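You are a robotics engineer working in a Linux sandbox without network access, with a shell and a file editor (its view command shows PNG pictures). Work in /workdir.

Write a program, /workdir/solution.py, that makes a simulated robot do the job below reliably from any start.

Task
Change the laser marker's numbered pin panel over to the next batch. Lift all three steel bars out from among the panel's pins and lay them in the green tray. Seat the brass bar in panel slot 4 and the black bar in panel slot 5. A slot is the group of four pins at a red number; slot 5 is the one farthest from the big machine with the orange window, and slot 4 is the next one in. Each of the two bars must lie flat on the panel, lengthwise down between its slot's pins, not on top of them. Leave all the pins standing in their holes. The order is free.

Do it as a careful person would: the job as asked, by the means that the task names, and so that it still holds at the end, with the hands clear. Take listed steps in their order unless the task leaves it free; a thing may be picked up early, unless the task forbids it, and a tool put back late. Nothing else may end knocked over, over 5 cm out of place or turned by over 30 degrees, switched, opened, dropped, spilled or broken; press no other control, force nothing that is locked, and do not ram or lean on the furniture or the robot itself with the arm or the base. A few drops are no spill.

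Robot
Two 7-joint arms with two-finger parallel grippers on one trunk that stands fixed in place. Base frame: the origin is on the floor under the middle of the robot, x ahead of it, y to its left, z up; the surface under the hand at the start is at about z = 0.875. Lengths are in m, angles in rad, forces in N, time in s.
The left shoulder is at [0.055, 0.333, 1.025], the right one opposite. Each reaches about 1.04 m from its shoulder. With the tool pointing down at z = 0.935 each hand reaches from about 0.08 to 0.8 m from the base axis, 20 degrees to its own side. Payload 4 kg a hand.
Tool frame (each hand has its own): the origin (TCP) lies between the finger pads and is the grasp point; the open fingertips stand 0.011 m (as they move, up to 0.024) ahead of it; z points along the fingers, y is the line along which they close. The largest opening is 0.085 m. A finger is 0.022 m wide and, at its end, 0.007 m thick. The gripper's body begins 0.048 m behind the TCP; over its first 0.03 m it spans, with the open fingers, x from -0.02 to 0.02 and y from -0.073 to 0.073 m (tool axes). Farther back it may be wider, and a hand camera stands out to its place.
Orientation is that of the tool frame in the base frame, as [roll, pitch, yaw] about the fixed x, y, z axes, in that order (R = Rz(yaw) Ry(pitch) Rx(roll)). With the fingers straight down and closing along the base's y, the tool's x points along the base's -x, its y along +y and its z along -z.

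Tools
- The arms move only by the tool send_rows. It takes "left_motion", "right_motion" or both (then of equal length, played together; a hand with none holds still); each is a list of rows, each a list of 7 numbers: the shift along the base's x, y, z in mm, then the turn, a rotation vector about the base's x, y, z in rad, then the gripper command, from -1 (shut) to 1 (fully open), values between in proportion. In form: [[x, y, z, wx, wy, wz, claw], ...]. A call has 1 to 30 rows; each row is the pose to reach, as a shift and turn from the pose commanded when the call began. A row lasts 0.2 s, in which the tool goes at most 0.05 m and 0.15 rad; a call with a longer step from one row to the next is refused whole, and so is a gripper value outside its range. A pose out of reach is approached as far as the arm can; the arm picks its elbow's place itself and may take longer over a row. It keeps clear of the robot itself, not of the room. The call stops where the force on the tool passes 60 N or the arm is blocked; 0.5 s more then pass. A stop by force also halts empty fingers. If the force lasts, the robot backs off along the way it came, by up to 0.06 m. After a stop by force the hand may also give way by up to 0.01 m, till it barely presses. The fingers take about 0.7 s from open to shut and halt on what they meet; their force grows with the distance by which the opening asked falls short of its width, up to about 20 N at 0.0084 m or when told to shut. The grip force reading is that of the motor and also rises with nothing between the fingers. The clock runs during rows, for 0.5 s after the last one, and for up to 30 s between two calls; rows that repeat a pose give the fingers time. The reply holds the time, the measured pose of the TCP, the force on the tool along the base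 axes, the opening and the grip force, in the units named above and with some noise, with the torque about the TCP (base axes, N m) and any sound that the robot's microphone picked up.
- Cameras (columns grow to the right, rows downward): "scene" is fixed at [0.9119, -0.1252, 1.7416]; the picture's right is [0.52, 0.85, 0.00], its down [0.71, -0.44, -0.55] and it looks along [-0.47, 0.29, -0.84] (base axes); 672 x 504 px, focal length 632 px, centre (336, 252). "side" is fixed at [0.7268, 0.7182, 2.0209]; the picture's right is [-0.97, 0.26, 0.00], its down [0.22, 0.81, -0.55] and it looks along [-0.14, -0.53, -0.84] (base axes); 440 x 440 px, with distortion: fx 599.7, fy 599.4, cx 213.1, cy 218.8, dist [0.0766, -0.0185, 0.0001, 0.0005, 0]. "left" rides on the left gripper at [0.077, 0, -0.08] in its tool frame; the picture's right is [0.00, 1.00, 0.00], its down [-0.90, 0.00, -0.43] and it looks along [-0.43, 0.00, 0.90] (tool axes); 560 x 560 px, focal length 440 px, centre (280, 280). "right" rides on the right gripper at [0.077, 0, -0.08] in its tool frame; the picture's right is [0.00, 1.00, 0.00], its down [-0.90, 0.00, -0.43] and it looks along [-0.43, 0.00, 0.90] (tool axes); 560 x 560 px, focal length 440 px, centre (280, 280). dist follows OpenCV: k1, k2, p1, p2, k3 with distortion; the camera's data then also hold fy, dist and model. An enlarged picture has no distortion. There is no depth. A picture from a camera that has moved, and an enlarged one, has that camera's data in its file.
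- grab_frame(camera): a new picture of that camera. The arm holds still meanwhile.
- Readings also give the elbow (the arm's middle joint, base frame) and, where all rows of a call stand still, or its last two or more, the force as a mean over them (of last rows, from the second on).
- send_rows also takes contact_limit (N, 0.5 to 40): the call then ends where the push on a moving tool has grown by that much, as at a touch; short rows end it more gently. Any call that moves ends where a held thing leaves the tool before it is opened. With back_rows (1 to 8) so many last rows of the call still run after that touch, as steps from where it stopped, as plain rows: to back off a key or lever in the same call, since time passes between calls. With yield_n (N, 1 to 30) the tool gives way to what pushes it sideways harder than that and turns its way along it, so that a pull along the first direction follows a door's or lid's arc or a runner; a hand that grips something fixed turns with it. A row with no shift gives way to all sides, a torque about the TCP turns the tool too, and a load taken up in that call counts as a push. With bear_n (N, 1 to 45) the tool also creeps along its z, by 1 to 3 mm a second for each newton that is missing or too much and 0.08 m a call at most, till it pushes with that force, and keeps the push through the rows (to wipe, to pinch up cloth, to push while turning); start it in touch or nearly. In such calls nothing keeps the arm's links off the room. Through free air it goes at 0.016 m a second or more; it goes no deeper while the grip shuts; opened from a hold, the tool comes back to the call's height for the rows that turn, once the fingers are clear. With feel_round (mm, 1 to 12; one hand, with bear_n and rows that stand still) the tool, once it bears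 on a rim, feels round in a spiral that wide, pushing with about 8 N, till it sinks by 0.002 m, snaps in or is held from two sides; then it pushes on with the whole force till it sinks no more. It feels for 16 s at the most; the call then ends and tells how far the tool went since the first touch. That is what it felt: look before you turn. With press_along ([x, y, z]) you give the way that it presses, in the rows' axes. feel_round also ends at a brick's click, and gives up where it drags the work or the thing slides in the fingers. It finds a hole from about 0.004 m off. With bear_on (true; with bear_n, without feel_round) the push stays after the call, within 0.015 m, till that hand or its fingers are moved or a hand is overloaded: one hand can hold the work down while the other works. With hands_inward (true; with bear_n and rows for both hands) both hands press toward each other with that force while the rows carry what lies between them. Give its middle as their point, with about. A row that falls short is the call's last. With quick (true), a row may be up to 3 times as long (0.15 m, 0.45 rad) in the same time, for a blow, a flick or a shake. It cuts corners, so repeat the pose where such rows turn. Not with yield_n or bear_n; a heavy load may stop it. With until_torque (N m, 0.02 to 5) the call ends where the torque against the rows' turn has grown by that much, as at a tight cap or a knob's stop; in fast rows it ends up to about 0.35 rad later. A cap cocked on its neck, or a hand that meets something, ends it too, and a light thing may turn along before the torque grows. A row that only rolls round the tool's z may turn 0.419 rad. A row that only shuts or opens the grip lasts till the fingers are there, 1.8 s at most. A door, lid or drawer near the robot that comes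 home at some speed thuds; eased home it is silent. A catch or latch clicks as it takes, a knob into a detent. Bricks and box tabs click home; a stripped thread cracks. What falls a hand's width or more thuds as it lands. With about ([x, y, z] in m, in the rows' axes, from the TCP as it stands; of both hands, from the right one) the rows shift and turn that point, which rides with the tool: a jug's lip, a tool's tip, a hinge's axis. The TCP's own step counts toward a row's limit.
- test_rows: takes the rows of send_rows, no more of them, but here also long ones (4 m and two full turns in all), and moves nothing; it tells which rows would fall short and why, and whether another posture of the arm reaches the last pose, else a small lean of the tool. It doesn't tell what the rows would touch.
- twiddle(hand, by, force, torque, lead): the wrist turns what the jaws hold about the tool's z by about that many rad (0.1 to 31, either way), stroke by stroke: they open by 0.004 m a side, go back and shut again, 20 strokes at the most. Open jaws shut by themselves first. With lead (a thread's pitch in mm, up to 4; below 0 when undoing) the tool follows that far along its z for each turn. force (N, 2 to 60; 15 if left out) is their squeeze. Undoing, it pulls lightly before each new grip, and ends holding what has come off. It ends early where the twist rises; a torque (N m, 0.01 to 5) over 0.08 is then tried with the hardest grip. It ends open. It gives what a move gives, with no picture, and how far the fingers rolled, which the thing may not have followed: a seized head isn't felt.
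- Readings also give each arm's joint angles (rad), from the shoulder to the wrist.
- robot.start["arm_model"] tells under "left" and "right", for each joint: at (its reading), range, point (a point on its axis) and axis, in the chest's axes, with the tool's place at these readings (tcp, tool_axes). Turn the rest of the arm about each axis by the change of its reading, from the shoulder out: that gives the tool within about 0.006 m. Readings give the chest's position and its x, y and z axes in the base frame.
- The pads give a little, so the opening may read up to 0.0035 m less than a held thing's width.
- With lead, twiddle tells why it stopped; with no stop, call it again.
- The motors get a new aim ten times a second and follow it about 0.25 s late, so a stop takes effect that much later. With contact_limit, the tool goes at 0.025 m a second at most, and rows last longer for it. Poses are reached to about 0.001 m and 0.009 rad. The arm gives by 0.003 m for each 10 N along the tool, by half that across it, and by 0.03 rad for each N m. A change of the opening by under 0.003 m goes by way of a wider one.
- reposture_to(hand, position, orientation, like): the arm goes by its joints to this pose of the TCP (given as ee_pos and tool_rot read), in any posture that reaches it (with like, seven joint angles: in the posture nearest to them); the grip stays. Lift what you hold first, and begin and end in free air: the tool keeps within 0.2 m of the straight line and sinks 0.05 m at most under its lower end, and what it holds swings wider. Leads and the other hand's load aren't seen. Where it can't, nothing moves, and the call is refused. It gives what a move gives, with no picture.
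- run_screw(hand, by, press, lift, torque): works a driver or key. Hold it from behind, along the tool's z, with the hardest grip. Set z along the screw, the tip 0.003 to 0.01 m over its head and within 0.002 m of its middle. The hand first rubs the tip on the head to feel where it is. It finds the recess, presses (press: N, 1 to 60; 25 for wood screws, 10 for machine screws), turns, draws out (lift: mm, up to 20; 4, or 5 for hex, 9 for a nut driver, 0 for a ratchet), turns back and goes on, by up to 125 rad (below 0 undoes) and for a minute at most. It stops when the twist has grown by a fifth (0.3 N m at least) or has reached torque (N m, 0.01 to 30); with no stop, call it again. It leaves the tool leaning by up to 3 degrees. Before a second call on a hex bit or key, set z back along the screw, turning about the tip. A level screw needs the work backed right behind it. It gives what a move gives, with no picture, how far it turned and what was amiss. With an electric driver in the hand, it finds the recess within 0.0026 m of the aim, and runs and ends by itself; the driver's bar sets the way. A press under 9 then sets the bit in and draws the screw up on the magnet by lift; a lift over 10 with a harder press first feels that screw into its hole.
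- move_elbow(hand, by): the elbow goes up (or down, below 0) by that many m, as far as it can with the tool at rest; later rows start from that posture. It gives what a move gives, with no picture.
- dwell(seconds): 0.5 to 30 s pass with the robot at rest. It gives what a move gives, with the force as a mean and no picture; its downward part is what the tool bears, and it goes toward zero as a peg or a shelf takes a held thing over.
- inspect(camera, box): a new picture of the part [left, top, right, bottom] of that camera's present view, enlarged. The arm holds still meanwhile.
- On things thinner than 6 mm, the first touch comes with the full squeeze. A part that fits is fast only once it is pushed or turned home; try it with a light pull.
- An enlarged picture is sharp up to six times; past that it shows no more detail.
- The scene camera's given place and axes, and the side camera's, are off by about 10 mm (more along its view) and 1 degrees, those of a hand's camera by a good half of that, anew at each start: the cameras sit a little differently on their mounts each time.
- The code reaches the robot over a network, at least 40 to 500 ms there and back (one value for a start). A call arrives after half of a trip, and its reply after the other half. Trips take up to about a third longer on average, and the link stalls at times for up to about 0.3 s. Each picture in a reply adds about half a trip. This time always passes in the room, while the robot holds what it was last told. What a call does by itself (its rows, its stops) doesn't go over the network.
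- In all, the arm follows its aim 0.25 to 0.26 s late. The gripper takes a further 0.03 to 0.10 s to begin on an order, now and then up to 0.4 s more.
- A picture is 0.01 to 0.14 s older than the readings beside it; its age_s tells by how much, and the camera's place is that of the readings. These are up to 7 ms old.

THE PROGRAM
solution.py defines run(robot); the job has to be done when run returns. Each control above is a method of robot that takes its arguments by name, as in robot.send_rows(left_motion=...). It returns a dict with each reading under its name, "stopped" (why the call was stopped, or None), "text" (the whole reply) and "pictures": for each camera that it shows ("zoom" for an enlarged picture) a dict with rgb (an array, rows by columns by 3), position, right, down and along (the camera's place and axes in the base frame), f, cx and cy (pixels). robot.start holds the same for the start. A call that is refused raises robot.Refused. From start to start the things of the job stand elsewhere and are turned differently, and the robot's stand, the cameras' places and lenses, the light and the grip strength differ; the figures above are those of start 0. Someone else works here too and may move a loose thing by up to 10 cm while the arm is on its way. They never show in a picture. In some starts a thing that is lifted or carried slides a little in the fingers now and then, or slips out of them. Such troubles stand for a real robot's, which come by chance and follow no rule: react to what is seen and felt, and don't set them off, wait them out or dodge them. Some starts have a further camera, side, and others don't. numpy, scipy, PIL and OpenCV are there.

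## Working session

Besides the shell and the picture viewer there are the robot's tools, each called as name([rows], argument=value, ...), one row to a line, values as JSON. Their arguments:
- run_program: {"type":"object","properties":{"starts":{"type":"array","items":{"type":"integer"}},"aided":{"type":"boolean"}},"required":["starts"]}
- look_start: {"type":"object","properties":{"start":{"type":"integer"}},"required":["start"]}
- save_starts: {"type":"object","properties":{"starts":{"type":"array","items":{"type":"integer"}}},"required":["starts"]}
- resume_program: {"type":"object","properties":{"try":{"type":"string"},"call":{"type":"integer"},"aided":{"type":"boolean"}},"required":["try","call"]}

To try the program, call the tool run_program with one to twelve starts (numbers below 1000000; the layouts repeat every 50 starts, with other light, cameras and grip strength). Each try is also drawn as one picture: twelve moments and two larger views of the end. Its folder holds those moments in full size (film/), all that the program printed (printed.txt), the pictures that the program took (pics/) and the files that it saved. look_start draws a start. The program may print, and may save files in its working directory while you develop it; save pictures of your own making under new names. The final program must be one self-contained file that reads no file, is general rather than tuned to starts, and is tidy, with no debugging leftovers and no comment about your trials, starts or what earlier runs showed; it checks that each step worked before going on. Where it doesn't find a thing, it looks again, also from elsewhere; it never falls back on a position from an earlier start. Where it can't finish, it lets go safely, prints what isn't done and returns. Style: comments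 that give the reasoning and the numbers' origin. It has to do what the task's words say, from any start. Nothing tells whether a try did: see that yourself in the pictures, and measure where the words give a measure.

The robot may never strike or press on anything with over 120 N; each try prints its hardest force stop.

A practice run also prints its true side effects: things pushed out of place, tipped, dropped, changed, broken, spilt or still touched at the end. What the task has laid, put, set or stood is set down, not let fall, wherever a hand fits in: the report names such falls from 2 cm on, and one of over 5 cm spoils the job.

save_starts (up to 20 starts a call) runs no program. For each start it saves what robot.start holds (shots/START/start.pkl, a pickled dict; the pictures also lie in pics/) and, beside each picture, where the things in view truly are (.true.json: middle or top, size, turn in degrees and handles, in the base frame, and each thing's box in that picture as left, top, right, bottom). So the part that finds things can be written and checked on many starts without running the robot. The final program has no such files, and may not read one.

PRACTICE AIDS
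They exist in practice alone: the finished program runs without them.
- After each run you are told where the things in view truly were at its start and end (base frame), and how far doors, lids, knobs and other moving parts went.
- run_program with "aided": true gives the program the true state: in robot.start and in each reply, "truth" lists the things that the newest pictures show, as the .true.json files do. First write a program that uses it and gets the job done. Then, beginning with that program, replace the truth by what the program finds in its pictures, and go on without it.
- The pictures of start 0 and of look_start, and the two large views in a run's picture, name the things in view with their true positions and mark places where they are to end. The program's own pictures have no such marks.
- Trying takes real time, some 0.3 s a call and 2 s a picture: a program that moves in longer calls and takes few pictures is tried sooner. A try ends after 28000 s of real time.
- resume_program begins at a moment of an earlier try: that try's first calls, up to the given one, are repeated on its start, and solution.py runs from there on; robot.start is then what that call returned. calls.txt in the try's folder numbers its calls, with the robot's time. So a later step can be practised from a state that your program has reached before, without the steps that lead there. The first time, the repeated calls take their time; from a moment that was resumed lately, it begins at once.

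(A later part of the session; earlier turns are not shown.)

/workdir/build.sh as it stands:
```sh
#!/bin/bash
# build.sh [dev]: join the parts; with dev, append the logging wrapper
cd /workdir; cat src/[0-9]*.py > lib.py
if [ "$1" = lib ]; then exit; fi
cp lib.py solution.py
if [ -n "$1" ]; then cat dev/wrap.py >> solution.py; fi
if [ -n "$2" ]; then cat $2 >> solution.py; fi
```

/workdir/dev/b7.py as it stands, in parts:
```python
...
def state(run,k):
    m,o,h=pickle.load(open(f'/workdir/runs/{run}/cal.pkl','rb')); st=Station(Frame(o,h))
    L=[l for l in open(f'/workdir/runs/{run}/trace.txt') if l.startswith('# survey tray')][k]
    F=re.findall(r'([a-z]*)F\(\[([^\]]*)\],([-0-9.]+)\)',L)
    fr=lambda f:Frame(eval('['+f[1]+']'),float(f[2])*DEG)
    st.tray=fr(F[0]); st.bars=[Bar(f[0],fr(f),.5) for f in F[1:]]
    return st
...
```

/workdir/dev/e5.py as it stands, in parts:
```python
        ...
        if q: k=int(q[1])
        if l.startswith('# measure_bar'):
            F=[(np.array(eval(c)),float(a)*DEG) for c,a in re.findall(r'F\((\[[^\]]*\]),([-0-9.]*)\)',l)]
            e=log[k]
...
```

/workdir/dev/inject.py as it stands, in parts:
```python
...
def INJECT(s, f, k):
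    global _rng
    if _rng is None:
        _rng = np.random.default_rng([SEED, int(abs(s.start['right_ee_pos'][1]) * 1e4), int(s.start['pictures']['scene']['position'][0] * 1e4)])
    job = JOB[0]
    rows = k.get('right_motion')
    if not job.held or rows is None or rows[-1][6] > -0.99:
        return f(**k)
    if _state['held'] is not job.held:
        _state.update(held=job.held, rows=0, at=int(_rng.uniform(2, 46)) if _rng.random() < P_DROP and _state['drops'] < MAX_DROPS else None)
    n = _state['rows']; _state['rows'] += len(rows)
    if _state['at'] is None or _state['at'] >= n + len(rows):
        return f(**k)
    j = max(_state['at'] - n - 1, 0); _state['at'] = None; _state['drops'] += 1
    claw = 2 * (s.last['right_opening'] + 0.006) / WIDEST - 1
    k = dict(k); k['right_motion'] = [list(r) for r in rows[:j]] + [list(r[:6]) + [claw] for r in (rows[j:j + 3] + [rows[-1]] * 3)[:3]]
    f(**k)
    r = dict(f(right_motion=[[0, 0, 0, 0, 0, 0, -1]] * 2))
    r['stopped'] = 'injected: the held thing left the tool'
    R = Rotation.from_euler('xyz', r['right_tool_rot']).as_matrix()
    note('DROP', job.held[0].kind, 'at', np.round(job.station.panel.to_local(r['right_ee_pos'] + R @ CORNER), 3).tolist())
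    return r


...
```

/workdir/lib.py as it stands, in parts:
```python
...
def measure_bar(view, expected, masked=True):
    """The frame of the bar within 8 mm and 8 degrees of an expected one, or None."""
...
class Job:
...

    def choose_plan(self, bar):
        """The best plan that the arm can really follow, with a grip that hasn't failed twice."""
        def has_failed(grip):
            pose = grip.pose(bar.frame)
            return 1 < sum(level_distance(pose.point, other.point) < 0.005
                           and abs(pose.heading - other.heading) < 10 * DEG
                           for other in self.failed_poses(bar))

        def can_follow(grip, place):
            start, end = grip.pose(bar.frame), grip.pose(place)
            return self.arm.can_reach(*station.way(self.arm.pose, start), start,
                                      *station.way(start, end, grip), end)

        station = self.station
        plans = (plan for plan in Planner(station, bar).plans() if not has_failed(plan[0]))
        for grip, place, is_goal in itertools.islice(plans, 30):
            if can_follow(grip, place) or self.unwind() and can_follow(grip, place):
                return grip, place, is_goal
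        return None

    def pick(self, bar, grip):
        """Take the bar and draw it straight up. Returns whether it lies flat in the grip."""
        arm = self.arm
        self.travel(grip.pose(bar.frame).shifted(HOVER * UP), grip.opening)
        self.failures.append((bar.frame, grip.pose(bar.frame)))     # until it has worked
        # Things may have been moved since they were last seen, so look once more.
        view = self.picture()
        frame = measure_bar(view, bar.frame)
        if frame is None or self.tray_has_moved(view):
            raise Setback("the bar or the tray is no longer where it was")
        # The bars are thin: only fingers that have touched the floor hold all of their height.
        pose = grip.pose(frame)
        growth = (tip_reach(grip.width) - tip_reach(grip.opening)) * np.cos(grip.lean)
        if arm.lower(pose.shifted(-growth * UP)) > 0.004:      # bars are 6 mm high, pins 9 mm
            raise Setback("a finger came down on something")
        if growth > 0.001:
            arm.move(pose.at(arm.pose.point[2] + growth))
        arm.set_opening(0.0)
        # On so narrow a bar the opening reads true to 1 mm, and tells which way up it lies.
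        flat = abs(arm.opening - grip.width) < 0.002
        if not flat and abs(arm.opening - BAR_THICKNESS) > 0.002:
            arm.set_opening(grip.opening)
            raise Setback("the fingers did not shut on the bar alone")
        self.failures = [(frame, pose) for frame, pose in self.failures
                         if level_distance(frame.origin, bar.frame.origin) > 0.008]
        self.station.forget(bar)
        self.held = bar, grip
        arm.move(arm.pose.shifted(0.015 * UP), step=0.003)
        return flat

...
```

```bash
cd /workdir && ./build.sh && ls runs/*/log.pkl | wc -l; cat > dev/st.py <<'E'
"""st.py RUN: a short story of the trace, only bars off their slots"""
import sys,re
for l in open(f'/workdir/runs/{sys.argv[1]}/trace.txt'):
    l=l.strip()
    def F(m): 
        c=eval(m[1]); return f"({c[0]*1000:.0f},{c[1]*1000:.0f}{',P' if c[2]>.95 else ''};{float(m[2])%180:.0f})"
    if re.match(r'# (survey|choose_plan|draw_free|PLANTED|measure_bar.*None|.*RAISED)',l) or 'held thing' in l:
        if 'held thing' in l: l='SLIP'
        l=re.sub(r'F\((\[[^\]]*\]),([-0-9.]*)\)',F,l)
        if l.startswith('# survey'): l=re.sub(r'(brass|black)\([^)]*\)r0\.[6-9]\d ?','',l)
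        if l.startswith('# choose_plan') and ('brass' in l or 'black' in l) and 'True' in l and float(re.search(r'r(0\.\d+)',l)[1])>.6: continue
        if l.startswith('# measure_bar'): l='  notseen'
        for a,b in (('# ',''),('steel','s'),(' -> None','>-'),('choose_plan','plan'),('pending','p'),("RAISED Setback",''),('the bar or the tray is no longer where it was','moved')): l=l.replace(a,b)
        print(l[:200])
E
python dev/st.py 023_start106 | head -50; echo; python dev/st.py 023_start124 | tail -18; echo;  python dev/st.py 023_start129
```

```text
53
survey tray (415,-84;132)[s(822,77,P;45)r0.77 s(772,126,P;45)r0.70 s(723,180,P;45)r0.66] p 5>-
plan [s(822,77,P;45)r0.77] -> [G(t0 a0 l46 o0.028) (445,-117;87) True]
SLIP
survey tray (415,-84;132)[s(771,126,P;45)r0.75 s(724,180,P;45)r0.75 s(821,76,P;45)r0.60] p 5>-
plan [s(771,126,P;45)r0.75] -> [G(t0 a0 l46 o0.028) (445,-117;87) True]
PLANTED (418,-145;129)
survey tray (415,-84;132)[s(723,180,P;45)r0.78 s(821,76,P;45)r0.63 s(418,-144;133)r0.60] p 5>-
plan [s(723,180,P;45)r0.78] -> [G(t0 a0 l46 o0.028) (378,-56;102) True]
plan [s(821,76,P;45)r0.63] -> [G(t0 a0 l46 o0.028) (445,-117;147) True]
PLANTED (400,-124;132)
survey tray (416,-85;132)[s(376,-55;101)r0.90 s(393,-124;133)r0.49 s(739,79,P;45)r0.35] p 4>-
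plan [s(739,79,P;45)r0.35] -> [G(t0 a0 l46 o0.028) (446,-119;87) True]
  notseen
pick ('moved')
survey tray (416,-85;132)[s(375,-54;101)r0.90 s(423,-153;133)r0.56 s(508,-140;45)r0.35] p 2>-
plan [s(423,-153;133)r0.56]>-
plan [s(508,-140;45)r0.35] -> [G(t90 a0 l46 o0.078) (555,-116;135) False]
  notseen
pick ('moved')
survey tray (416,-85;132)[s(375,-54;101)r0.91 s(423,-153;133)r0.54 s(734,88,P;25)r0.31] p 2>-
plan [s(423,-153;133)r0.54]>-
plan [s(734,88,P;25)r0.31] -> [G(t180 a0 l46 o0.028) (416,-85;102) True]
  notseen
pick ('moved')
survey tray (416,-85;132)[s(376,-54;101)r0.91 s(422,-152;133)r0.55 s(499,-90;133)r0.33] p 2>-
plan [s(422,-152;133)r0.55]>-
plan [s(499,-90;133)r0.33]>-
draw_free [s(422,-152;133)r0.55] -> True
survey tray (415,-84;132)[s(376,-53;101)r0.90 s(402,-108;157)r0.70 s(430,-133;137)r0.53] p 2>-
plan [s(402,-108;157)r0.70]>-
plan [s(430,-133;137)r0.53] -> [G(t0 a-0.016 l46 o0.018) (452,-111;117) True]
  notseen
pick ('moved')
survey tray (416,-85;132)[s(375,-55;101)r0.92 s(400,-114;149)r0.76] p 1>-
plan [s(400,-114;149)r0.76]>-
draw_free [s(400,-114;149)r0.76] -> True
survey tray (415,-87;132)[s(377,-53;105)r0.94 s(411,-108;157)r0.81 s(683,140,P;25)r0.31] p 2>-
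plan [s(411,-108;157)r0.81] -> [G(t180 a0 l25 o0.018) (455,-131;57) True]
pick ('moved')
survey tray (416,-85;132)[s(377,-53;105)r0.94 s(412,-109;157)r0.76 s(441,-142;141)r0.32] p 2>-
plan [s(412,-109;157)r0.76]>-
plan [s(441,-142;141)r0.32] -> [G(t180 a-0.008 l46 o0.018) (440,-84;132) True]
  notseen
pick ('moved')
survey tray (416,-85;132)[s(377,-53;105)r0.95 s(413,-108;153)r0.72 s(499,-93;133)r0.34] p 2>-
plan [s(413,-108;153)r0.72] -> [G(t180 a0 l25 o0.018) (456,-130;57) True]
pick ('moved')
survey tray (416,-85;132)[s(377,-53;105)r0.93 s(412,-108;157)r0.70 s(500,-92;133)r0.36] p 2>-
plan [s(412,-108;157)r0.70] -> [G(t180 a-0.008 l25 o0.018) (456,-130;57) True]
pick ('moved')

survey tray (454,-170;98)[s(448,-140;113)r0.85 s(485,-181;89)r0.84 s(461,-217;129)r0.82 ] p 2>-
plan [s(485,-181;89)r0.84]>-
plan [s(485,-181;89)r0.84]>-
survey tray (454,-170;98)[s(448,-140;113)r0.85 s(484,-180;89)r0.85 s(460,-216;129)r0.78 ] p 1>-
plan [s(484,-180;89)r0.85]>-
draw_free [s(484,-180;89)r0.85] -> False
survey tray (454,-170;98)[s(448,-139;113)r0.90 s(484,-181;89)r0.89 s(460,-216;129)r0.85 s(705,113,P;45)r0.33] p 2>-
plan [s(484,-181;89)r0.89]>-
plan [s(705,113,P;45)r0.33]>-
draw_free [s(484,-181;89)r0.89] -> False
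draw_free [s(705,113,P;45)r0.33] -> False
survey tray (454,-170;98)[s(447,-141;113)r0.89 s(484,-181;89)r0.87 s(461,-216;129)r0.85 s(502,-103;97)r0.36 black(717,-180;45)r0.33 s(705,113,P;45)r0.32] p 3>-
plan [s(484,-181;89)r0.87]>-
plan [s(705,113,P;45)r0.32]>-
plan [s(502,-103;97)r0.36]>-
draw_free [s(484,-181;89)r0.87] -> False
draw_free [s(705,113,P;45)r0.32] -> False
draw_free [s(502,-103;97)r0.36] -> False

survey tray (374,47;38)[s(689,216,P;45)r0.81 s(788,111,P;45)r0.78 s(737,162,P;45)r0.77] p 5>-
plan [s(689,216,P;45)r0.81] -> [G(t0 a0 l46 o0.028) (374,47;128) True]
plan [s(788,111,P;45)r0.78] -> [G(t0 a0 l46 o0.028) (326,10;128) True]
PLANTED (364,44;114)
survey tray (374,47;38)[s(377,47;129)r0.90 s(356,41;137)r0.84 s(738,162,P;45)r0.78] p 4>-
plan [s(738,162,P;45)r0.78] -> [G(t0 a0 l46 o0.028) (326,10;128) True]
plan [s(356,41;137)r0.84]>-
plan [s(356,41;137)r0.84]>-
plan [brass(475,48;45)r0.81] -> [G(t90 a0 l46 o0.078) (507,18;90) False]
survey tray (375,48;38)[s(376,47;129)r0.91 s(356,41;137)r0.85 s(324,10;129)r0.85 ] p 2>-
plan [s(356,41;137)r0.85]>-
plan [s(356,41;137)r0.85]>-
survey tray (375,48;38)[s(377,47;129)r0.91 s(324,10;129)r0.84 s(356,41;137)r0.82 ] p 1>-
plan [s(356,41;137)r0.82]>-
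draw_free [s(356,41;137)r0.82] -> True
survey tray (374,47;38)[s(376,47;129)r0.90 s(350,34;137)r0.89 s(324,9;129)r0.87 ] p 1>-
plan [s(350,34;137)r0.89] -> [G(t180 a0.008 l25 o0.018) (421,83;128) True]
PLANTED (329,-31;121)
survey tray (374,50;38)[s(376,47;129)r0.92 s(324,10;129)r0.89 s(322,-23;125)r0.53] p 1>-
plan [s(322,-23;125)r0.53]>-
draw_free [s(322,-23;125)r0.53] -> True
survey tray (374,44;39)[s(375,42;129)r0.93 s(324,4;129)r0.92 s(320,-30;125)r0.72 ] p 1>-
plan [s(320,-30;125)r0.72]>-
draw_free [s(320,-30;125)r0.72] -> True
survey tray (368,38;38)[s(369,36;129)r0.89 s(312,-34;125)r0.84 s(317,-1;129)r0.83 ] p 1>-
plan [s(312,-34;125)r0.84]>-
draw_free [s(312,-34;125)r0.84] -> True
survey tray (365,30;38)[s(317,-10;129)r0.93 s(368,28;129)r0.91 s(312,-44;125)r0.79 ] p 1>-
plan [s(312,-44;125)r0.79]>-
draw_free [s(312,-44;125)r0.79] -> True
survey tray (364,23;39)[s(315,-16;129)r0.94 s(366,22;129)r0.88 s(310,-51;125)r0.73 ] p 1>-
plan [s(310,-51;125)r0.73]>-
draw_free [s(310,-51;125)r0.73] -> True
survey tray (364,23;39)[s(314,-17;129)r0.94 s(366,22;129)r0.85 s(311,-53;125)r0.68] p 1>-
plan [s(311,-53;125)r0.68]>-
draw_free [s(311,-53;125)r0.68] -> True
survey tray (364,23;39)[s(314,-17;129)r0.93 s(366,22;129)r0.90 s(310,-51;125)r0.55] p 1>-
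plan [s(310,-51;125)r0.55]>-
draw_free [s(310,-51;125)r0.55] -> True
survey tray (358,17;38)[s(308,-22;129)r0.93 s(360,16;129)r0.92 s(303,-55;125)r0.80 ] p 1>-
plan [s(303,-55;125)r0.80]>-
draw_free [s(303,-55;125)r0.80] -> True
survey tray (358,9;39)[s(308,-30;129)r0.82 s(359,8;129)r0.81 s(306,-63;125)r0.53] p 1>-
plan [s(306,-63;125)r0.53]>-
draw_free [s(306,-63;125)r0.53] -> True
survey tray (357,7;39)[s(310,-32;129)r0.78 s(360,8;133)r0.77 s(310,-63;129)r0.71] p 1>-
plan [s(310,-63;129)r0.71]>-
draw_free [s(310,-63;129)r0.71] -> True
survey tray (358,6;39)[s(360,7;133)r0.81 s(310,-32;129)r0.77 s(312,-61;129)r0.62] p 1>-
plan [s(312,-61;129)r0.62]>-
draw_free [s(312,-61;129)r0.62] -> True
survey tray (358,6;39)[s(361,7;133)r0.81 s(325,-57;133)r0.75 s(318,-27;133)r0.70 ] p 2>-
plan [s(325,-57;133)r0.75]>-
plan [s(318,-27;133)r0.70] -> [G(t0 a0.024 l46 o0.028) (393,34;129) True]
plan [s(325,-57;133)r0.75] -> [G(t0 a0 l46 o0.018) (323,-23;129) True]
survey tray (358,6;40)[s(396,30;129)r0.91 s(325,-24;129)r0.88 s(361,7;133)r0.85 ] p 1>-
plan [s(396,30;129)r0.91] -> [G(t0 a0 l46 o0.028) (404,45;130) True]
survey tray (358,6;40)[s(324,-24;129)r0.85 s(404,45;129)r0.85 s(360,5;133)r0.82 ] p 0>-
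```

```bash
cd /workdir && python dev/st.py 023_start109 | grep -v "^pick ('moved\|notseen"; echo; python dev/st.py 023_start120 | grep -v "^pick ('moved\|notseen"
```

```text
survey tray (352,-76;4)[s(688,216,P;45)r0.72 s(787,111,P;45)r0.70 s(737,162,P;45)r0.69] p 5>-
plan [s(688,216,P;45)r0.72] -> [G(t0 a0 l46 o0.028) (412,-71;110) True]
plan [s(787,111,P;45)r0.70] -> [G(t0 a0 l46 o0.028) (367,-75;110) True]
PLANTED (418,-71;126)
survey tray (353,-77;4)[s(736,162,P;45)r0.84 s(418,-69;125)r0.83 s(756,64,P;45)r0.35] p 5>-
plan [s(736,162,P;45)r0.84] -> [G(t0 a0 l46 o0.028) (368,-76;110) True]
plan [s(418,-69;125)r0.83] -> [G(t0 a0.008 l46 o0.018) (413,-72;110) True]
pick ('a finger came down on something')
survey tray (353,-77;4)[s(366,-75;109)r0.92 s(415,-76;125)r0.75 s(603,215,P;45)r0.32] p 4>-
plan [s(415,-76;125)r0.75] -> [G(t0 a0 l46 o0.018) (413,-72;110) True]
survey tray (353,-77;4)[s(367,-76;109)r0.91 s(418,-70;125)r0.70 s(704,115,P;45)r0.35] p 4>-
plan [s(418,-70;125)r0.70] -> [G(t0 a0.008 l46 o0.018) (413,-72;110) True]
pick ('a finger came down on something')
survey tray (353,-77;4)[s(368,-75;109)r0.90 s(417,-74;125)r0.63 s(603,215,P;45)r0.33] p 4>-
plan [s(417,-74;125)r0.63] -> [G(t0 a0 l25 o0.018) (413,-72;94) True]
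pick ('a finger came down on something')
survey tray (353,-77;4)[s(367,-74;109)r0.91 s(415,-76;125)r0.56 s(704,114,P;45)r0.35] p 4>-
plan [s(415,-76;125)r0.56] -> [G(t0 a0 l12 o0.018) (413,-72;94) True]
survey tray (353,-77;4)[s(366,-76;109)r0.92 s(418,-68;125)r0.52 s(704,115,P;45)r0.37] p 4>-
plan [s(418,-68;125)r0.52] -> [G(t0 a0.008 l12 o0.018) (413,-72;94) True]
pick ('a finger came down on something')
survey tray (353,-77;4)[s(367,-74;109)r0.92 s(418,-74;125)r0.46 s(703,114,P;45)r0.33] p 4>-
plan [s(703,114,P;45)r0.33] -> [G(t0 a0 l46 o0.028) (323,-80;124) True]
survey tray (353,-77;4)[s(367,-74;109)r0.92 s(420,-72;125)r0.45 s(707,121,P;45)r0.30] p 2>-
plan [s(707,121,P;45)r0.30] -> [G(t0 a0 l46 o0.028) (323,-80;124) True]
survey tray (353,-77;4)[s(366,-76;109)r0.92 s(418,-74;125)r0.46 s(252,-72;93)r0.32] p 2>-
plan [s(418,-74;125)r0.46] -> [G(t0 a0.008 l25 o0.018) (413,-72;94) True]
pick ('a finger came down on something')
survey tray (353,-77;4)[s(367,-74;109)r0.91 s(417,-69;125)r0.41 s(607,219,P;45)r0.34] p 2>-
plan [s(607,219,P;45)r0.34] -> [G(t0 a0 l46 o0.028) (323,-80;124) True]
survey tray (353,-77;4)[s(366,-76;109)r0.93 s(418,-74;125)r0.37 s(699,124,P;25)r0.33] p 2>-
plan [s(699,124,P;25)r0.33] -> [G(t180 a0 l46 o0.028) (323,-80;124) True]
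survey tray (353,-77;4)[s(366,-76;109)r0.91 s(416,-77;125)r0.41] p 1>-
plan [s(416,-77;125)r0.41] -> [G(t0 a0 l12 o0.018) (413,-72;94) True]
pick ('a finger came down on something')
survey tray (353,-77;4)[s(366,-76;109)r0.93 s(754,62,P;45)r0.31] p 1>-
plan [s(754,62,P;45)r0.31] -> [G(t0 a0 l46 o0.028) (413,-72;110) True]
survey tray (353,-77;4)[s(367,-76;109)r0.92 s(415,-76;125)r0.45 s(648,174,P;65)r0.30] p 2>-
plan [s(648,174,P;65)r0.30] -> [G(t0 a0 l46 o0.028) (323,-80;124) True]
survey tray (353,-77;4)[s(367,-73;109)r0.91 s(415,-77;125)r0.38] p 1>-
plan [s(415,-77;125)r0.38] -> [G(t0 a0.008 l46 o0.028) (413,-72;110) True]
survey tray (353,-77;4)[s(366,-76;109)r0.93 s(490,-48;1)r0.79 s(490,-65;1)r0.46] p 2>-
plan [s(490,-48;1)r0.79]>-
plan [s(490,-65;1)r0.46]>-
draw_free [s(490,-48;1)r0.79] -> True
survey tray (352,-76;4)[s(368,-74;109)r0.90 s(498,-54;1)r0.63 s(503,-39;177)r0.52] p 2>-
plan [s(498,-54;1)r0.63]>-
plan [s(503,-39;177)r0.52] -> [G(t-90 a0 l25 o0.078) (534,-9;135) False]
survey tray (352,-76;4)[s(367,-74;109)r0.87 s(563,-9;177)r0.71 s(498,-55;1)r0.53] p 2>-
plan [s(563,-9;177)r0.71] -> [G(t180 a0 l46 o0.028) (412,-71;110) True]
plan [s(498,-55;1)r0.53] -> [G(t180 a0 l46 o0.028) (322,-78;124) True]
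survey tray (352,-76;4)[s(321,-76;125)r0.92 s(411,-70;109)r0.90 s(368,-74;109)r0.89 ] p 0>-

survey tray (419,-46;75)[s(860,109,P;45)r0.84 s(808,159,P;45)r0.84 s(760,214,P;45)r0.79] p 5>-
plan [s(860,109,P;45)r0.84] -> [G(t0 a0 l46 o0.028) (423,-32;150) True]
plan [s(808,159,P;45)r0.84] -> [G(t0 a0 l46 o0.028) (435,12;150) True]
PLANTED (453,-32;176)
survey tray (419,-46;75)[s(760,214,P;45)r0.90 s(448,-30;177)r0.83 s(618,-39;45)r0.35] p 5>-
plan [s(760,214,P;45)r0.90] -> [G(t0 a0 l46 o0.028) (435,12;150) True]
plan [s(448,-30;177)r0.83] -> [G(t180 a0.016 l25 o0.018) (423,-32;165) True]
pick ('a finger came down on something')
survey tray (419,-46;75)[s(436,9;149)r0.93 s(448,-29;177)r0.81 s(618,-39;45)r0.34] p 4>-
plan [s(448,-29;177)r0.81] -> [G(t180 a0.016 l25 o0.018) (423,-32;165) True]
survey tray (419,-46;75)[s(437,8;149)r0.93 s(448,-30;177)r0.75 s(618,-39;45)r0.34] p 4>-
plan [s(448,-30;177)r0.75] -> [G(t180 a0.024 l25 o0.028) (423,-32;165) True]
survey tray (419,-46;75)[s(436,8;149)r0.91 s(448,-30;177)r0.66 s(631,-26;45)r0.34] p 4>-
plan [s(448,-30;177)r0.66] -> [G(t180 a0.024 l25 o0.028) (423,-32;165) True]
survey tray (419,-46;75)[s(436,9;149)r0.91 s(448,-30;177)r0.63 s(618,-39;45)r0.38] p 4>-
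plan [s(448,-30;177)r0.63] -> [G(t180 a0.024 l12 o0.018) (411,-75;165) True]
survey tray (419,-46;75)[s(436,9;149)r0.93 s(448,-30;177)r0.55 s(775,112,P;45)r0.37] p 4>-
plan [s(448,-30;177)r0.55] -> [G(t180 a0.024 l12 o0.018) (411,-75;165) True]
survey tray (419,-46;75)[s(436,9;149)r0.92 s(448,-30;177)r0.49 s(618,-39;45)r0.38] p 4>-
plan [black(615,-23;45)r0.93] -> [G(t-90 a0 l46 o0.078) (606,16;0) False]
survey tray (419,-46;75)[s(436,9;149)r0.92 s(446,-31;177)r0.51 s(775,112,P;45)r0.36] p 4>-
plan [s(446,-31;177)r0.51] -> [G(t180 a0.008 l25 o0.018) (419,-46;165) True]
pick ('a finger came down on something')
survey tray (419,-46;75)[s(436,9;149)r0.94 s(448,-30;177)r0.46 s(775,112,P;45)r0.35] p 4>-
plan [s(775,112,P;45)r0.35] -> [G(t0 a0 l46 o0.028) (408,-90;135) True]
survey tray (419,-46;75)[s(437,9;149)r0.93 s(448,-30;177)r0.44] p 1>-
plan [s(448,-30;177)r0.44] -> [G(t180 a0.008 l25 o0.018) (419,-46;165) True]
pick ('a finger came down on something')
survey tray (419,-46;75)[s(436,9;149)r0.94 s(448,-30;177)r0.36] p 1>-
plan [s(448,-30;177)r0.36] -> [G(t-90 a0 l46 o0.078) (411,-75;45) True]
survey tray (419,-46;75)[s(436,9;149)r0.93 s(448,-30;177)r0.33 s(435,-41;149)r0.32] p 2>-
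plan [s(448,-30;177)r0.33]>-
plan [s(435,-41;149)r0.32]>-
draw_free [s(448,-30;177)r0.33] -> True
survey tray (419,-46;75)[s(437,9;149)r0.93 s(462,-43;177)r0.72 s(423,-33;149)r0.45] p 1>-
plan [s(462,-43;177)r0.72] -> [G(t180 a-0.024 l25 o0.018) (411,-75;165) True]
PLANTED (417,-0;39)
survey tray (419,-46;75)[s(417,2;37)r0.83 s(424,-34;149)r0.55 s(440,8;153)r0.45] p 1>-
plan [s(417,2;37)r0.83]>-
draw_free [s(417,2;37)r0.83] -> True
survey tray (423,-42;75)[s(427,-29;149)r0.94 s(437,18;37)r0.88 s(445,12;149)r0.47] p 1>-
plan [s(437,18;37)r0.88]>-
draw_free [s(437,18;37)r0.88] -> True
survey tray (429,-36;74)[s(432,-24;149)r0.94 s(444,24;33)r0.86 s(451,18;149)r0.43] p 1>-
plan [s(444,24;33)r0.86]>-
draw_free [s(444,24;33)r0.86] -> True
survey tray (429,-36;74)[s(433,-22;149)r0.95 s(443,32;17)r0.85 s(449,21;149)r0.39] p 1>-
plan [s(443,32;17)r0.85]>-
draw_free [s(443,32;17)r0.85] -> False
survey tray (430,-35;75)[s(434,-22;149)r0.94 s(446,34;17)r0.87 s(448,21;149)r0.38 black(789,-181;45)r0.36] p 1>-
plan [s(446,34;17)r0.87]>-
draw_free [s(446,34;17)r0.87] -> True
survey tray (430,-35;74)[s(433,-22;149)r0.94 s(427,44;1)r0.89 s(457,17;149)r0.43] p 2>-
plan [s(427,44;1)r0.89]>-
plan [s(457,17;149)r0.43] -> [G(t180 a-0.008 l46 o0.028) (422,-64;149) True]
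plan [s(427,44;1)r0.89]>-
survey tray (429,-36;74)[s(433,-22;149)r0.92 s(412,-59;149)r0.90 s(431,44;165)r0.83 ] p 1>-
plan [s(431,44;165)r0.83] -> [G(t-90 a0 l46 o0.078) (535,87;135) False]
survey tray (429,-36;74)[s(433,-21;149)r0.93 s(412,-60;149)r0.92 s(535,84;137)r0.63] p 1>-
plan [s(535,84;137)r0.63] -> [G(t0 a0 l46 o0.028) (446,21;164) True]
SLIP
survey tray (429,-36;74)[s(434,-22;149)r0.92 s(412,-60;149)r0.91 s(534,83;145)r0.64] p 1>-
plan [s(534,83;145)r0.64] -> [G(t180 a0 l46 o0.028) (446,21;164) True]
survey tray (430,-35;75)[s(434,-22;149)r0.92 s(412,-59;149)r0.91 s(445,20;165)r0.86 ] p 0>-
```

```bash
cd /workdir && grep -h "^# pick" -B3 runs/0*/trace.txt | grep -oE "send2 .* op0\.00[0-9]+ g(1|2)[0-9]" | grep -oE "op0\.00[0-9]+" | sort | uniq -c; grep -h "^# pick" -B3 runs/0*/trace.txt | grep -oE "send2 .* op0\.01[0-9]+ g(1|2)[0-9]" | grep -oE "op0\.01[0-9]+" | sort | uniq -c | tr '\n' ' '; echo; for r in runs/01[789]* runs/02[012]*; do n=$(grep -c "no longer where" $r/printed.txt); [ $n -gt 0 ] && echo $r $n $(grep -c "held thing" $r/printed.txt); done; python dev/st.py 023_start118 | grep -v "^pick ('moved\|notseen" | cut -c1-150; grep -B4 -A3 "out of reach" runs/023_start109/trace.txt | cut -c1-330 | head -20
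```

```text
      2 op0.0058
      3 op0.0059
      4 op0.006
      2 op0.0062
      1 op0.0063
      1 op0.0123       2 op0.0124      13 op0.0125      22 op0.0126      46 op0.0127      48 op0.0128      41 op0.0129      25 op0.013      16 op0.0131      10 op0.0132       8 op0.0133       5 op0.0134       5 op0.0135 
runs/021_start54 3 1
runs/021_start58 6 1
runs/022_start59 1 3
survey tray (458,-155;174)[s(736,163,P;45)r0.76 s(688,216,P;45)r0.65 s(786,112,P;45)r0.64] p 5>-
plan [s(736,163,P;45)r0.76] -> [G(t0 a0 l46 o0.028) (503,-160;84) True]
plan [s(688,216,P;45)r0.65] -> [G(t0 a0 l46 o0.028) (458,-155;84) True]
PLANTED (503,-141;116)
survey tray (458,-155;174)[s(786,112,P;45)r0.87 s(502,-136;117)r0.83 s(503,-158;85)r0.36] p 4>-
plan [s(786,112,P;45)r0.87] -> [G(t0 a0 l46 o0.028) (458,-155;84) True]
plan [s(502,-136;117)r0.83]>-
plan [s(502,-136;117)r0.83]>-
plan [s(502,-136;117)r0.83]>-
survey tray (458,-155;174)[s(456,-154;85)r0.95 s(505,-135;113)r0.87 s(501,-158;85)r0.45] p 1>-
plan [s(505,-135;113)r0.87]>-
draw_free [s(505,-135;113)r0.87] -> True
survey tray (458,-155;174)[s(456,-153;85)r0.96 s(512,-127;113)r0.86 s(499,-169;85)r0.49] p 2>-
plan [s(512,-127;113)r0.86] -> [G(t-90 a0 l25 o0.078) (533,-66;135) False]
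survey tray (460,-154;176)[s(502,-156;85)r0.89 s(457,-152;85)r0.86 s(531,-65;133)r0.58] p 1>-
plan [s(531,-65;133)r0.58] -> [G(t0 a0 l46 o0.028) (415,-150;100) True]
PLANTED (447,-116;117)
survey tray (460,-154;176)[s(499,-157;85)r0.95 s(444,-117;117)r0.74 s(455,-164;85)r0.46] p 2>-
plan [s(444,-117;117)r0.74]>-
plan [s(455,-164;85)r0.46] -> [G(t0 a0 l46 o0.028) (415,-150;100) True]
see_lying ('the bar did not stay where it was set down')
survey tray (460,-154;176)[s(501,-156;85)r0.87 s(410,-141;101)r0.85 s(426,-128;93)r0.70 ] p 2>-
plan [s(410,-141;101)r0.85]>-
plan [s(426,-128;93)r0.70]>-
draw_free [s(410,-141;101)r0.85] -> True
survey tray (460,-154;176)[s(394,-144;101)r0.91 s(501,-155;85)r0.90 s(415,-131;89)r0.81 ] p 2>-
plan [s(394,-144;101)r0.91]>-
plan [s(415,-131;89)r0.81]>-
draw_free [s(394,-144;101)r0.91] -> True
survey tray (460,-154;176)[s(385,-150;101)r0.88 s(501,-156;85)r0.88 s(412,-132;89)r0.84 ] p 2>-
plan [s(385,-150;101)r0.88]>-
plan [s(412,-132;89)r0.84] -> [G(t0 a0.008 l46 o0.018) (460,-154;86) True]
pick ('a finger came down on something')
survey tray (458,-155;176)[s(501,-156;85)r0.89 s(385,-151;101)r0.86 s(412,-132;89)r0.73 ] p 2>-
plan [s(385,-151;101)r0.86]>-
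plan [s(412,-132;89)r0.73]>-
draw_free [s(385,-151;101)r0.86] -> True
survey tray (460,-154;176)[s(501,-156;85)r0.88 s(392,-158;101)r0.86 s(411,-133;85)r0.70 ] p 2>-
plan [s(392,-158;101)r0.86]>-
plan [s(411,-133;85)r0.70]>-
draw_free [s(392,-158;101)r0.86] -> False
draw_free [s(411,-133;85)r0.70] -> True
survey tray (460,-154;176)[s(419,-150;85)r0.91 s(501,-155;85)r0.88 s(393,-158;101)r0.87 ] p 2>-
plan [s(419,-150;85)r0.91] -> [G(t0 a0.024 l46 o0.018) (460,-154;86) True]
see_lying ('the bar did not stay where it was set down')
survey tray (460,-154;176)[s(501,-156;85)r0.89 s(393,-158;101)r0.85 s(457,-161;85)r0.84 ] p 1>-
plan [s(393,-158;101)r0.85] -> [G(t0 a0 l46 o0.018) (415,-150;100) True]
survey tray (458,-155;176)[s(501,-156;85)r0.88 s(413,-151;101)r0.87 s(457,-161;89)r0.84 ] p 0>-
914 4066.4 send2 [0.4121, -0.0658, 0.8809] h124.7 l45.9 op0.0125 g31.9 F[1.1, 0.9, 1.1] j[0.5, 0.8, 0.6, 1.7, -1.0, 1.5, 2.6] 
915 4069.0 send8 [0.4126, -0.0655, 0.8962] h124.6 l45.9 op0.0125 g31.8 F[0.4, 0.7, -0.5] j[0.5, 0.7, 0.6, 1.7, -1.0, 1.5, 2.6] 
# pick [steelF([0.4147, -0.0767, 0.8797],125.0)r0.38 G(t0 a0.008 l46 o0.028)] -> True
916 test every row is in reach
917 4077.2 send24 [0.4154, -0.1021, 0.993] h-5.1 l45.9 op0.0125 g31.3 F[-0.6, -0.5, -1.4] j[-1.0, -0.7, -1.3, 2.2, -0.6, 0.5, -0.2] right hand out of reach, approached as far as the arm canrow 24 (row 24: the arm would meet the robot's body; short by 0.0 m and 0.052 rad)
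918 test every row is in reach
919 4080.8 send7 [0.5009, -0.0524, 0.9942] h-0.2 l45.9 op0.0125 g31.7 F[-0.9, -0.3, -0.9] j[-1.3, -0.6, -1.7, 2.0, -0.4, 0.4, -0.3] 
920 4083.2 send7 [0.4993, -0.0524, 0.9003] h-0.2 l45.9 op0.0125 g31.6 F[-0.5, 0.4, -0.7] j[-1.5, -0.7, -2.0, 2.1, -0.5, 0.1, -0.4] 
```

```bash
cd /workdir && ls && wc -l src/* && cat build.sh && cat src/00_head.py src/10_geometry.py
```

```text
build.sh
dev
lib.py
m1.png
m2.png
pics
runs
shots
solution.py
src
start0
summ.py
   65 src/00_head.py
  128 src/10_geometry.py
   60 src/20_camera.py
  119 src/30_panel.py
  212 src/40_things.py
  122 src/50_arm.py
  313 src/60_plan.py
  416 src/70_job.py
 1435 total
#!/bin/bash
# build.sh [dev]: join the parts; with dev, append the logging wrapper
cd /workdir; cat src/[0-9]*.py > lib.py
if [ "$1" = lib ]; then exit; fi
cp lib.py solution.py
if [ -n "$1" ]; then cat dev/wrap.py >> solution.py; fi
if [ -n "$2" ]; then cat $2 >> solution.py; fi
"""Change the laser marker's pin panel over to the next batch.

The right hand's camera finds the panel by its holes and red numbers, which also calibrates
that camera, and then the tray and the five bars. Each bar is taken by its sides, carried low
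and set down by touch: steel in the tray, brass in slot 4, black in slot 5. Every step is
checked. After one that failed, and at the end, the whole station is surveyed anew.
"""
import contextlib
import itertools
from typing import NamedTuple

import cv2
import numpy as np
from scipy.optimize import least_squares
from scipy.spatial.transform import Rotation

UP = np.array([0.0, 0.0, 1.0])
DEG = np.pi / 180

# The hand, in tool axes.
TIP = 0.0247                                # nearly shut fingertips, found by touch
CORNER = np.array([-0.011, 0.0, TIP])       # their lowest corner when the hand leans
CAMERA = np.array([0.077, 0.0, -0.08])
CAMERA_LEAN = np.arcsin(0.43)               # at this lean the camera looks straight down
WIDEST = 0.085

# The right arm, from the robot's arm model.
SHOULDER = np.array([0.06, -0.33, 1.025])
WRIST = 0.3095                              # from the wrist joint to the TCP
STRETCH = (0.33, 0.728)                     # shoulder to wrist; the links add up to 0.735
HEADINGS = (-55 * DEG, 140 * DEG)           # well within the last joint's range

# The parts, as measured in calibrated pictures.
BAR_LENGTH, BAR_WIDTH, BAR_THICKNESS = 0.070, 0.013, 0.006
BAR_AREA = (-BAR_LENGTH / 2, BAR_LENGTH / 2, -BAR_WIDTH / 2, BAR_WIDTH / 2)
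TRAY_AREA = (-0.095, 0.095, -0.050, 0.050)
TRAY_HEIGHT, TRAY_WALL = 0.012, 0.004       # the floor is as thick as the wall

# The station's shape, measured the same way, in the panel's frame: the origin is on the
# panel in the middle of slot 3, x runs along the slots away from their red numbers, and
# y points to slot 5. Where the station stands is found anew in every run.
SLOT_PITCH = 0.07155
SLOTS = {n: np.array([0.0, (n - 3) * SLOT_PITCH, 0.0]) for n in range(1, 6)}
PINS = np.array([slot + [x, y, 0] for slot in SLOTS.values()
                 for x in (-0.0262, 0.0262) for y in (-0.0107, 0.0107)])
PIN_RADIUS, PIN_HEIGHT = 0.003, 0.009
HOLES = np.array([slot + [x, y, 0] for slot in SLOTS.values()
                  for x in (-0.1358, -0.0817) for y in (-0.0107, 0.0107)])
SCREWS = np.array([[-0.1448, -0.1098, 0], [-0.1448, -0.0015, 0], [-0.1448, 0.1068, 0],
                   [0.0328, -0.1098, 0], [0.0328, 0.1068, 0]])
NUMBERS = np.array([slot + [-0.0587, -0.0014, 0] for slot in SLOTS.values()])
PANEL_AREA, PANEL_CORNER = (-0.171, 0.062, -0.178, 0.175), 0.030
PANEL_HEIGHT = 0.087                        # above the table
TABLE_AREA = (-0.515, 0.070, -0.228, 0.220)
PLATE = 0.002                               # the thickness of the round plate on the table
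KNOB, KNOB_RADIUS = np.array([-0.379, -0.142, 0.004 - PANEL_HEIGHT]), 0.018
MACHINE_Y = -0.36                           # beyond its low ledge the machine rises
TABLE_Z = 0.875                             # from the task; only a first guess

# The job.
COUNTS = {"steel": 3, "brass": 1, "black": 1}
GOAL_SLOTS = {"brass": 4, "black": 5}
TRAVEL = 0.032                              # over panel or table; clears pins, knob and bars
HOVER = 0.025                               # over a floor; clears a bar on its narrow side
TOUCH = 3.0                                 # N; three times the force sensor's noise


# ---------------------------------------------------------------- geometry

def ahead(heading):
    """The level unit vector of a heading."""
    return np.array([np.cos(heading), np.sin(heading), 0.0])


def wrap(angle, period=2 * np.pi):
    return (angle + period / 2) % period - period / 2


def at_height(point, z):
    return np.array([point[0], point[1], z])


def level_distance(a, b):
    return float(np.hypot(a[0] - b[0], a[1] - b[1]))


def inside(points, area, margin=0.0):
    """Whether points lie in area = (x min, x max, y min, y max), shrunk by margin."""
    x, y = points[..., 0], points[..., 1]
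    return ((x > area[0] + margin) & (x < area[1] - margin)
            & (y > area[2] + margin) & (y < area[3] - margin))


def outline(area, heights, spacing, radius=0.0):
    """Points round an area with corners of that radius, once at each height."""
    x0, x1, y0, y1 = np.add(area, [radius, -radius, radius, -radius])
    corners = np.array([[x1, y1], [x0, y1], [x0, y0], [x1, y0]])
    ring = []
    for k, corner in enumerate(corners):
        turns = np.linspace(k, k + 1, int(2 * radius / spacing) + 2) * np.pi / 2
        arc = corner + radius * np.column_stack([np.cos(turns), np.sin(turns)])
        side = corners[(k + 1) % 4] - corner
        steps = np.linspace(0, 1, int(np.linalg.norm(side) / spacing) + 2)
        ring += [arc, arc[-1] + steps[:, None] * side]
    ring = np.vstack(ring)
    return np.vstack([np.column_stack([ring, np.full(len(ring), z)]) for z in heights])


def box_corners(box):
    """The eight corners of box = (x min, x max, y min, y max, z min, z max)."""
    return np.array(list(itertools.product(*np.reshape(box, (3, 2)))))


class Frame:
    """A level frame in the base frame: x along its heading, z up."""

    def __init__(self, origin, heading):
        self.origin = np.array(origin, float)
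        self.heading = float(heading)
        self.axes = np.column_stack([ahead(heading), ahead(heading + np.pi / 2), UP])

    def to_base(self, points):
        return np.asarray(points, float) @ self.axes.T + self.origin

    def to_local(self, points):
        return (np.asarray(points, float) - self.origin) @ self.axes

    def moved(self, shift, turn=0.0):
        """The frame shifted along its own axes, then turned."""
        return Frame(self.to_base(shift), self.heading + turn)

    def lines_up(self, other, distance, turn):
        """Whether two bars on these frames would lie alike, either end first."""
        return (level_distance(self.origin, other.origin) < distance
                and abs(wrap(self.heading - other.heading, np.pi)) < turn)


def tip_reach(opening):
    """How far the fingertips stand ahead of the TCP. They swing on links of 57.5 mm,
    which gives the data sheet's 11 mm when open and TIP when nearly shut."""
    link = 0.0575
    return TIP - link + np.sqrt(link ** 2 - (opening / 2 - 0.0057) ** 2)


def hand_boxes(opening):
    """The hand as boxes in tool axes, for y >= 0 (it is symmetric). Fingers and body
    follow the data sheet; the rest is measured in side views of the hand."""
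    half, tip = opening / 2, tip_reach(opening)
    return np.array([
        [-0.011, 0.011, half, half + 0.007, tip - 0.008, tip],             # fingertip
        [-0.011, 0.011, half, half + 0.013, tip - 0.038, tip - 0.008],     # finger
        [-0.014, 0.014, half, half + 0.020, tip - 0.046, tip - 0.038],     # its root
        [-0.016, 0.016, half, half + 0.036, tip - 0.068, tip - 0.046],     # its links
        [-0.020, 0.020, 0.0, 0.065 + 0.1 * opening, -0.090, -0.048],       # body
        [-0.046, 0.046, 0.0, 0.046, -0.320, -0.075],                       # wrist
        [-0.062, -0.030, 0.0, 0.022, -0.110, -0.068],                      # plug housing
        [0.040, 0.112, 0.0, 0.022, -0.122, -0.070],                        # camera
        [0.040, 0.098, 0.0, 0.048, -0.182, -0.138]])                       # wrist sensor


class Pose(NamedTuple):
    """A pose of the hand. The fingers close level and at right angles to the heading;
    they lean from straight down towards the heading, with the camera on the upper side.
    point is where their lowest corners meet when they are shut."""
    point: np.ndarray
    heading: float
    lean: float

    @property
    def axes(self):
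        forward = ahead(self.heading)
        x = np.cos(self.lean) * forward + np.sin(self.lean) * UP
        z = np.sin(self.lean) * forward - np.cos(self.lean) * UP
        return np.column_stack([x, ahead(self.heading - np.pi / 2), z])

    @property
    def tcp(self):
        return self.point - self.axes @ CORNER

    def shifted(self, shift):
        return self._replace(point=self.point + shift)

    def at(self, z):
        return self._replace(point=at_height(self.point, z))

    def towards(self, other, share):
        return Pose(*(a + share * (b - a) for a, b in zip(self, other)))


def camera_pose(place, heading, lean):
    """The pose that puts the hand camera at a place."""
    axes = Pose(place, heading, lean).axes
    return Pose(place + axes @ (CORNER - CAMERA), heading, lean)
```

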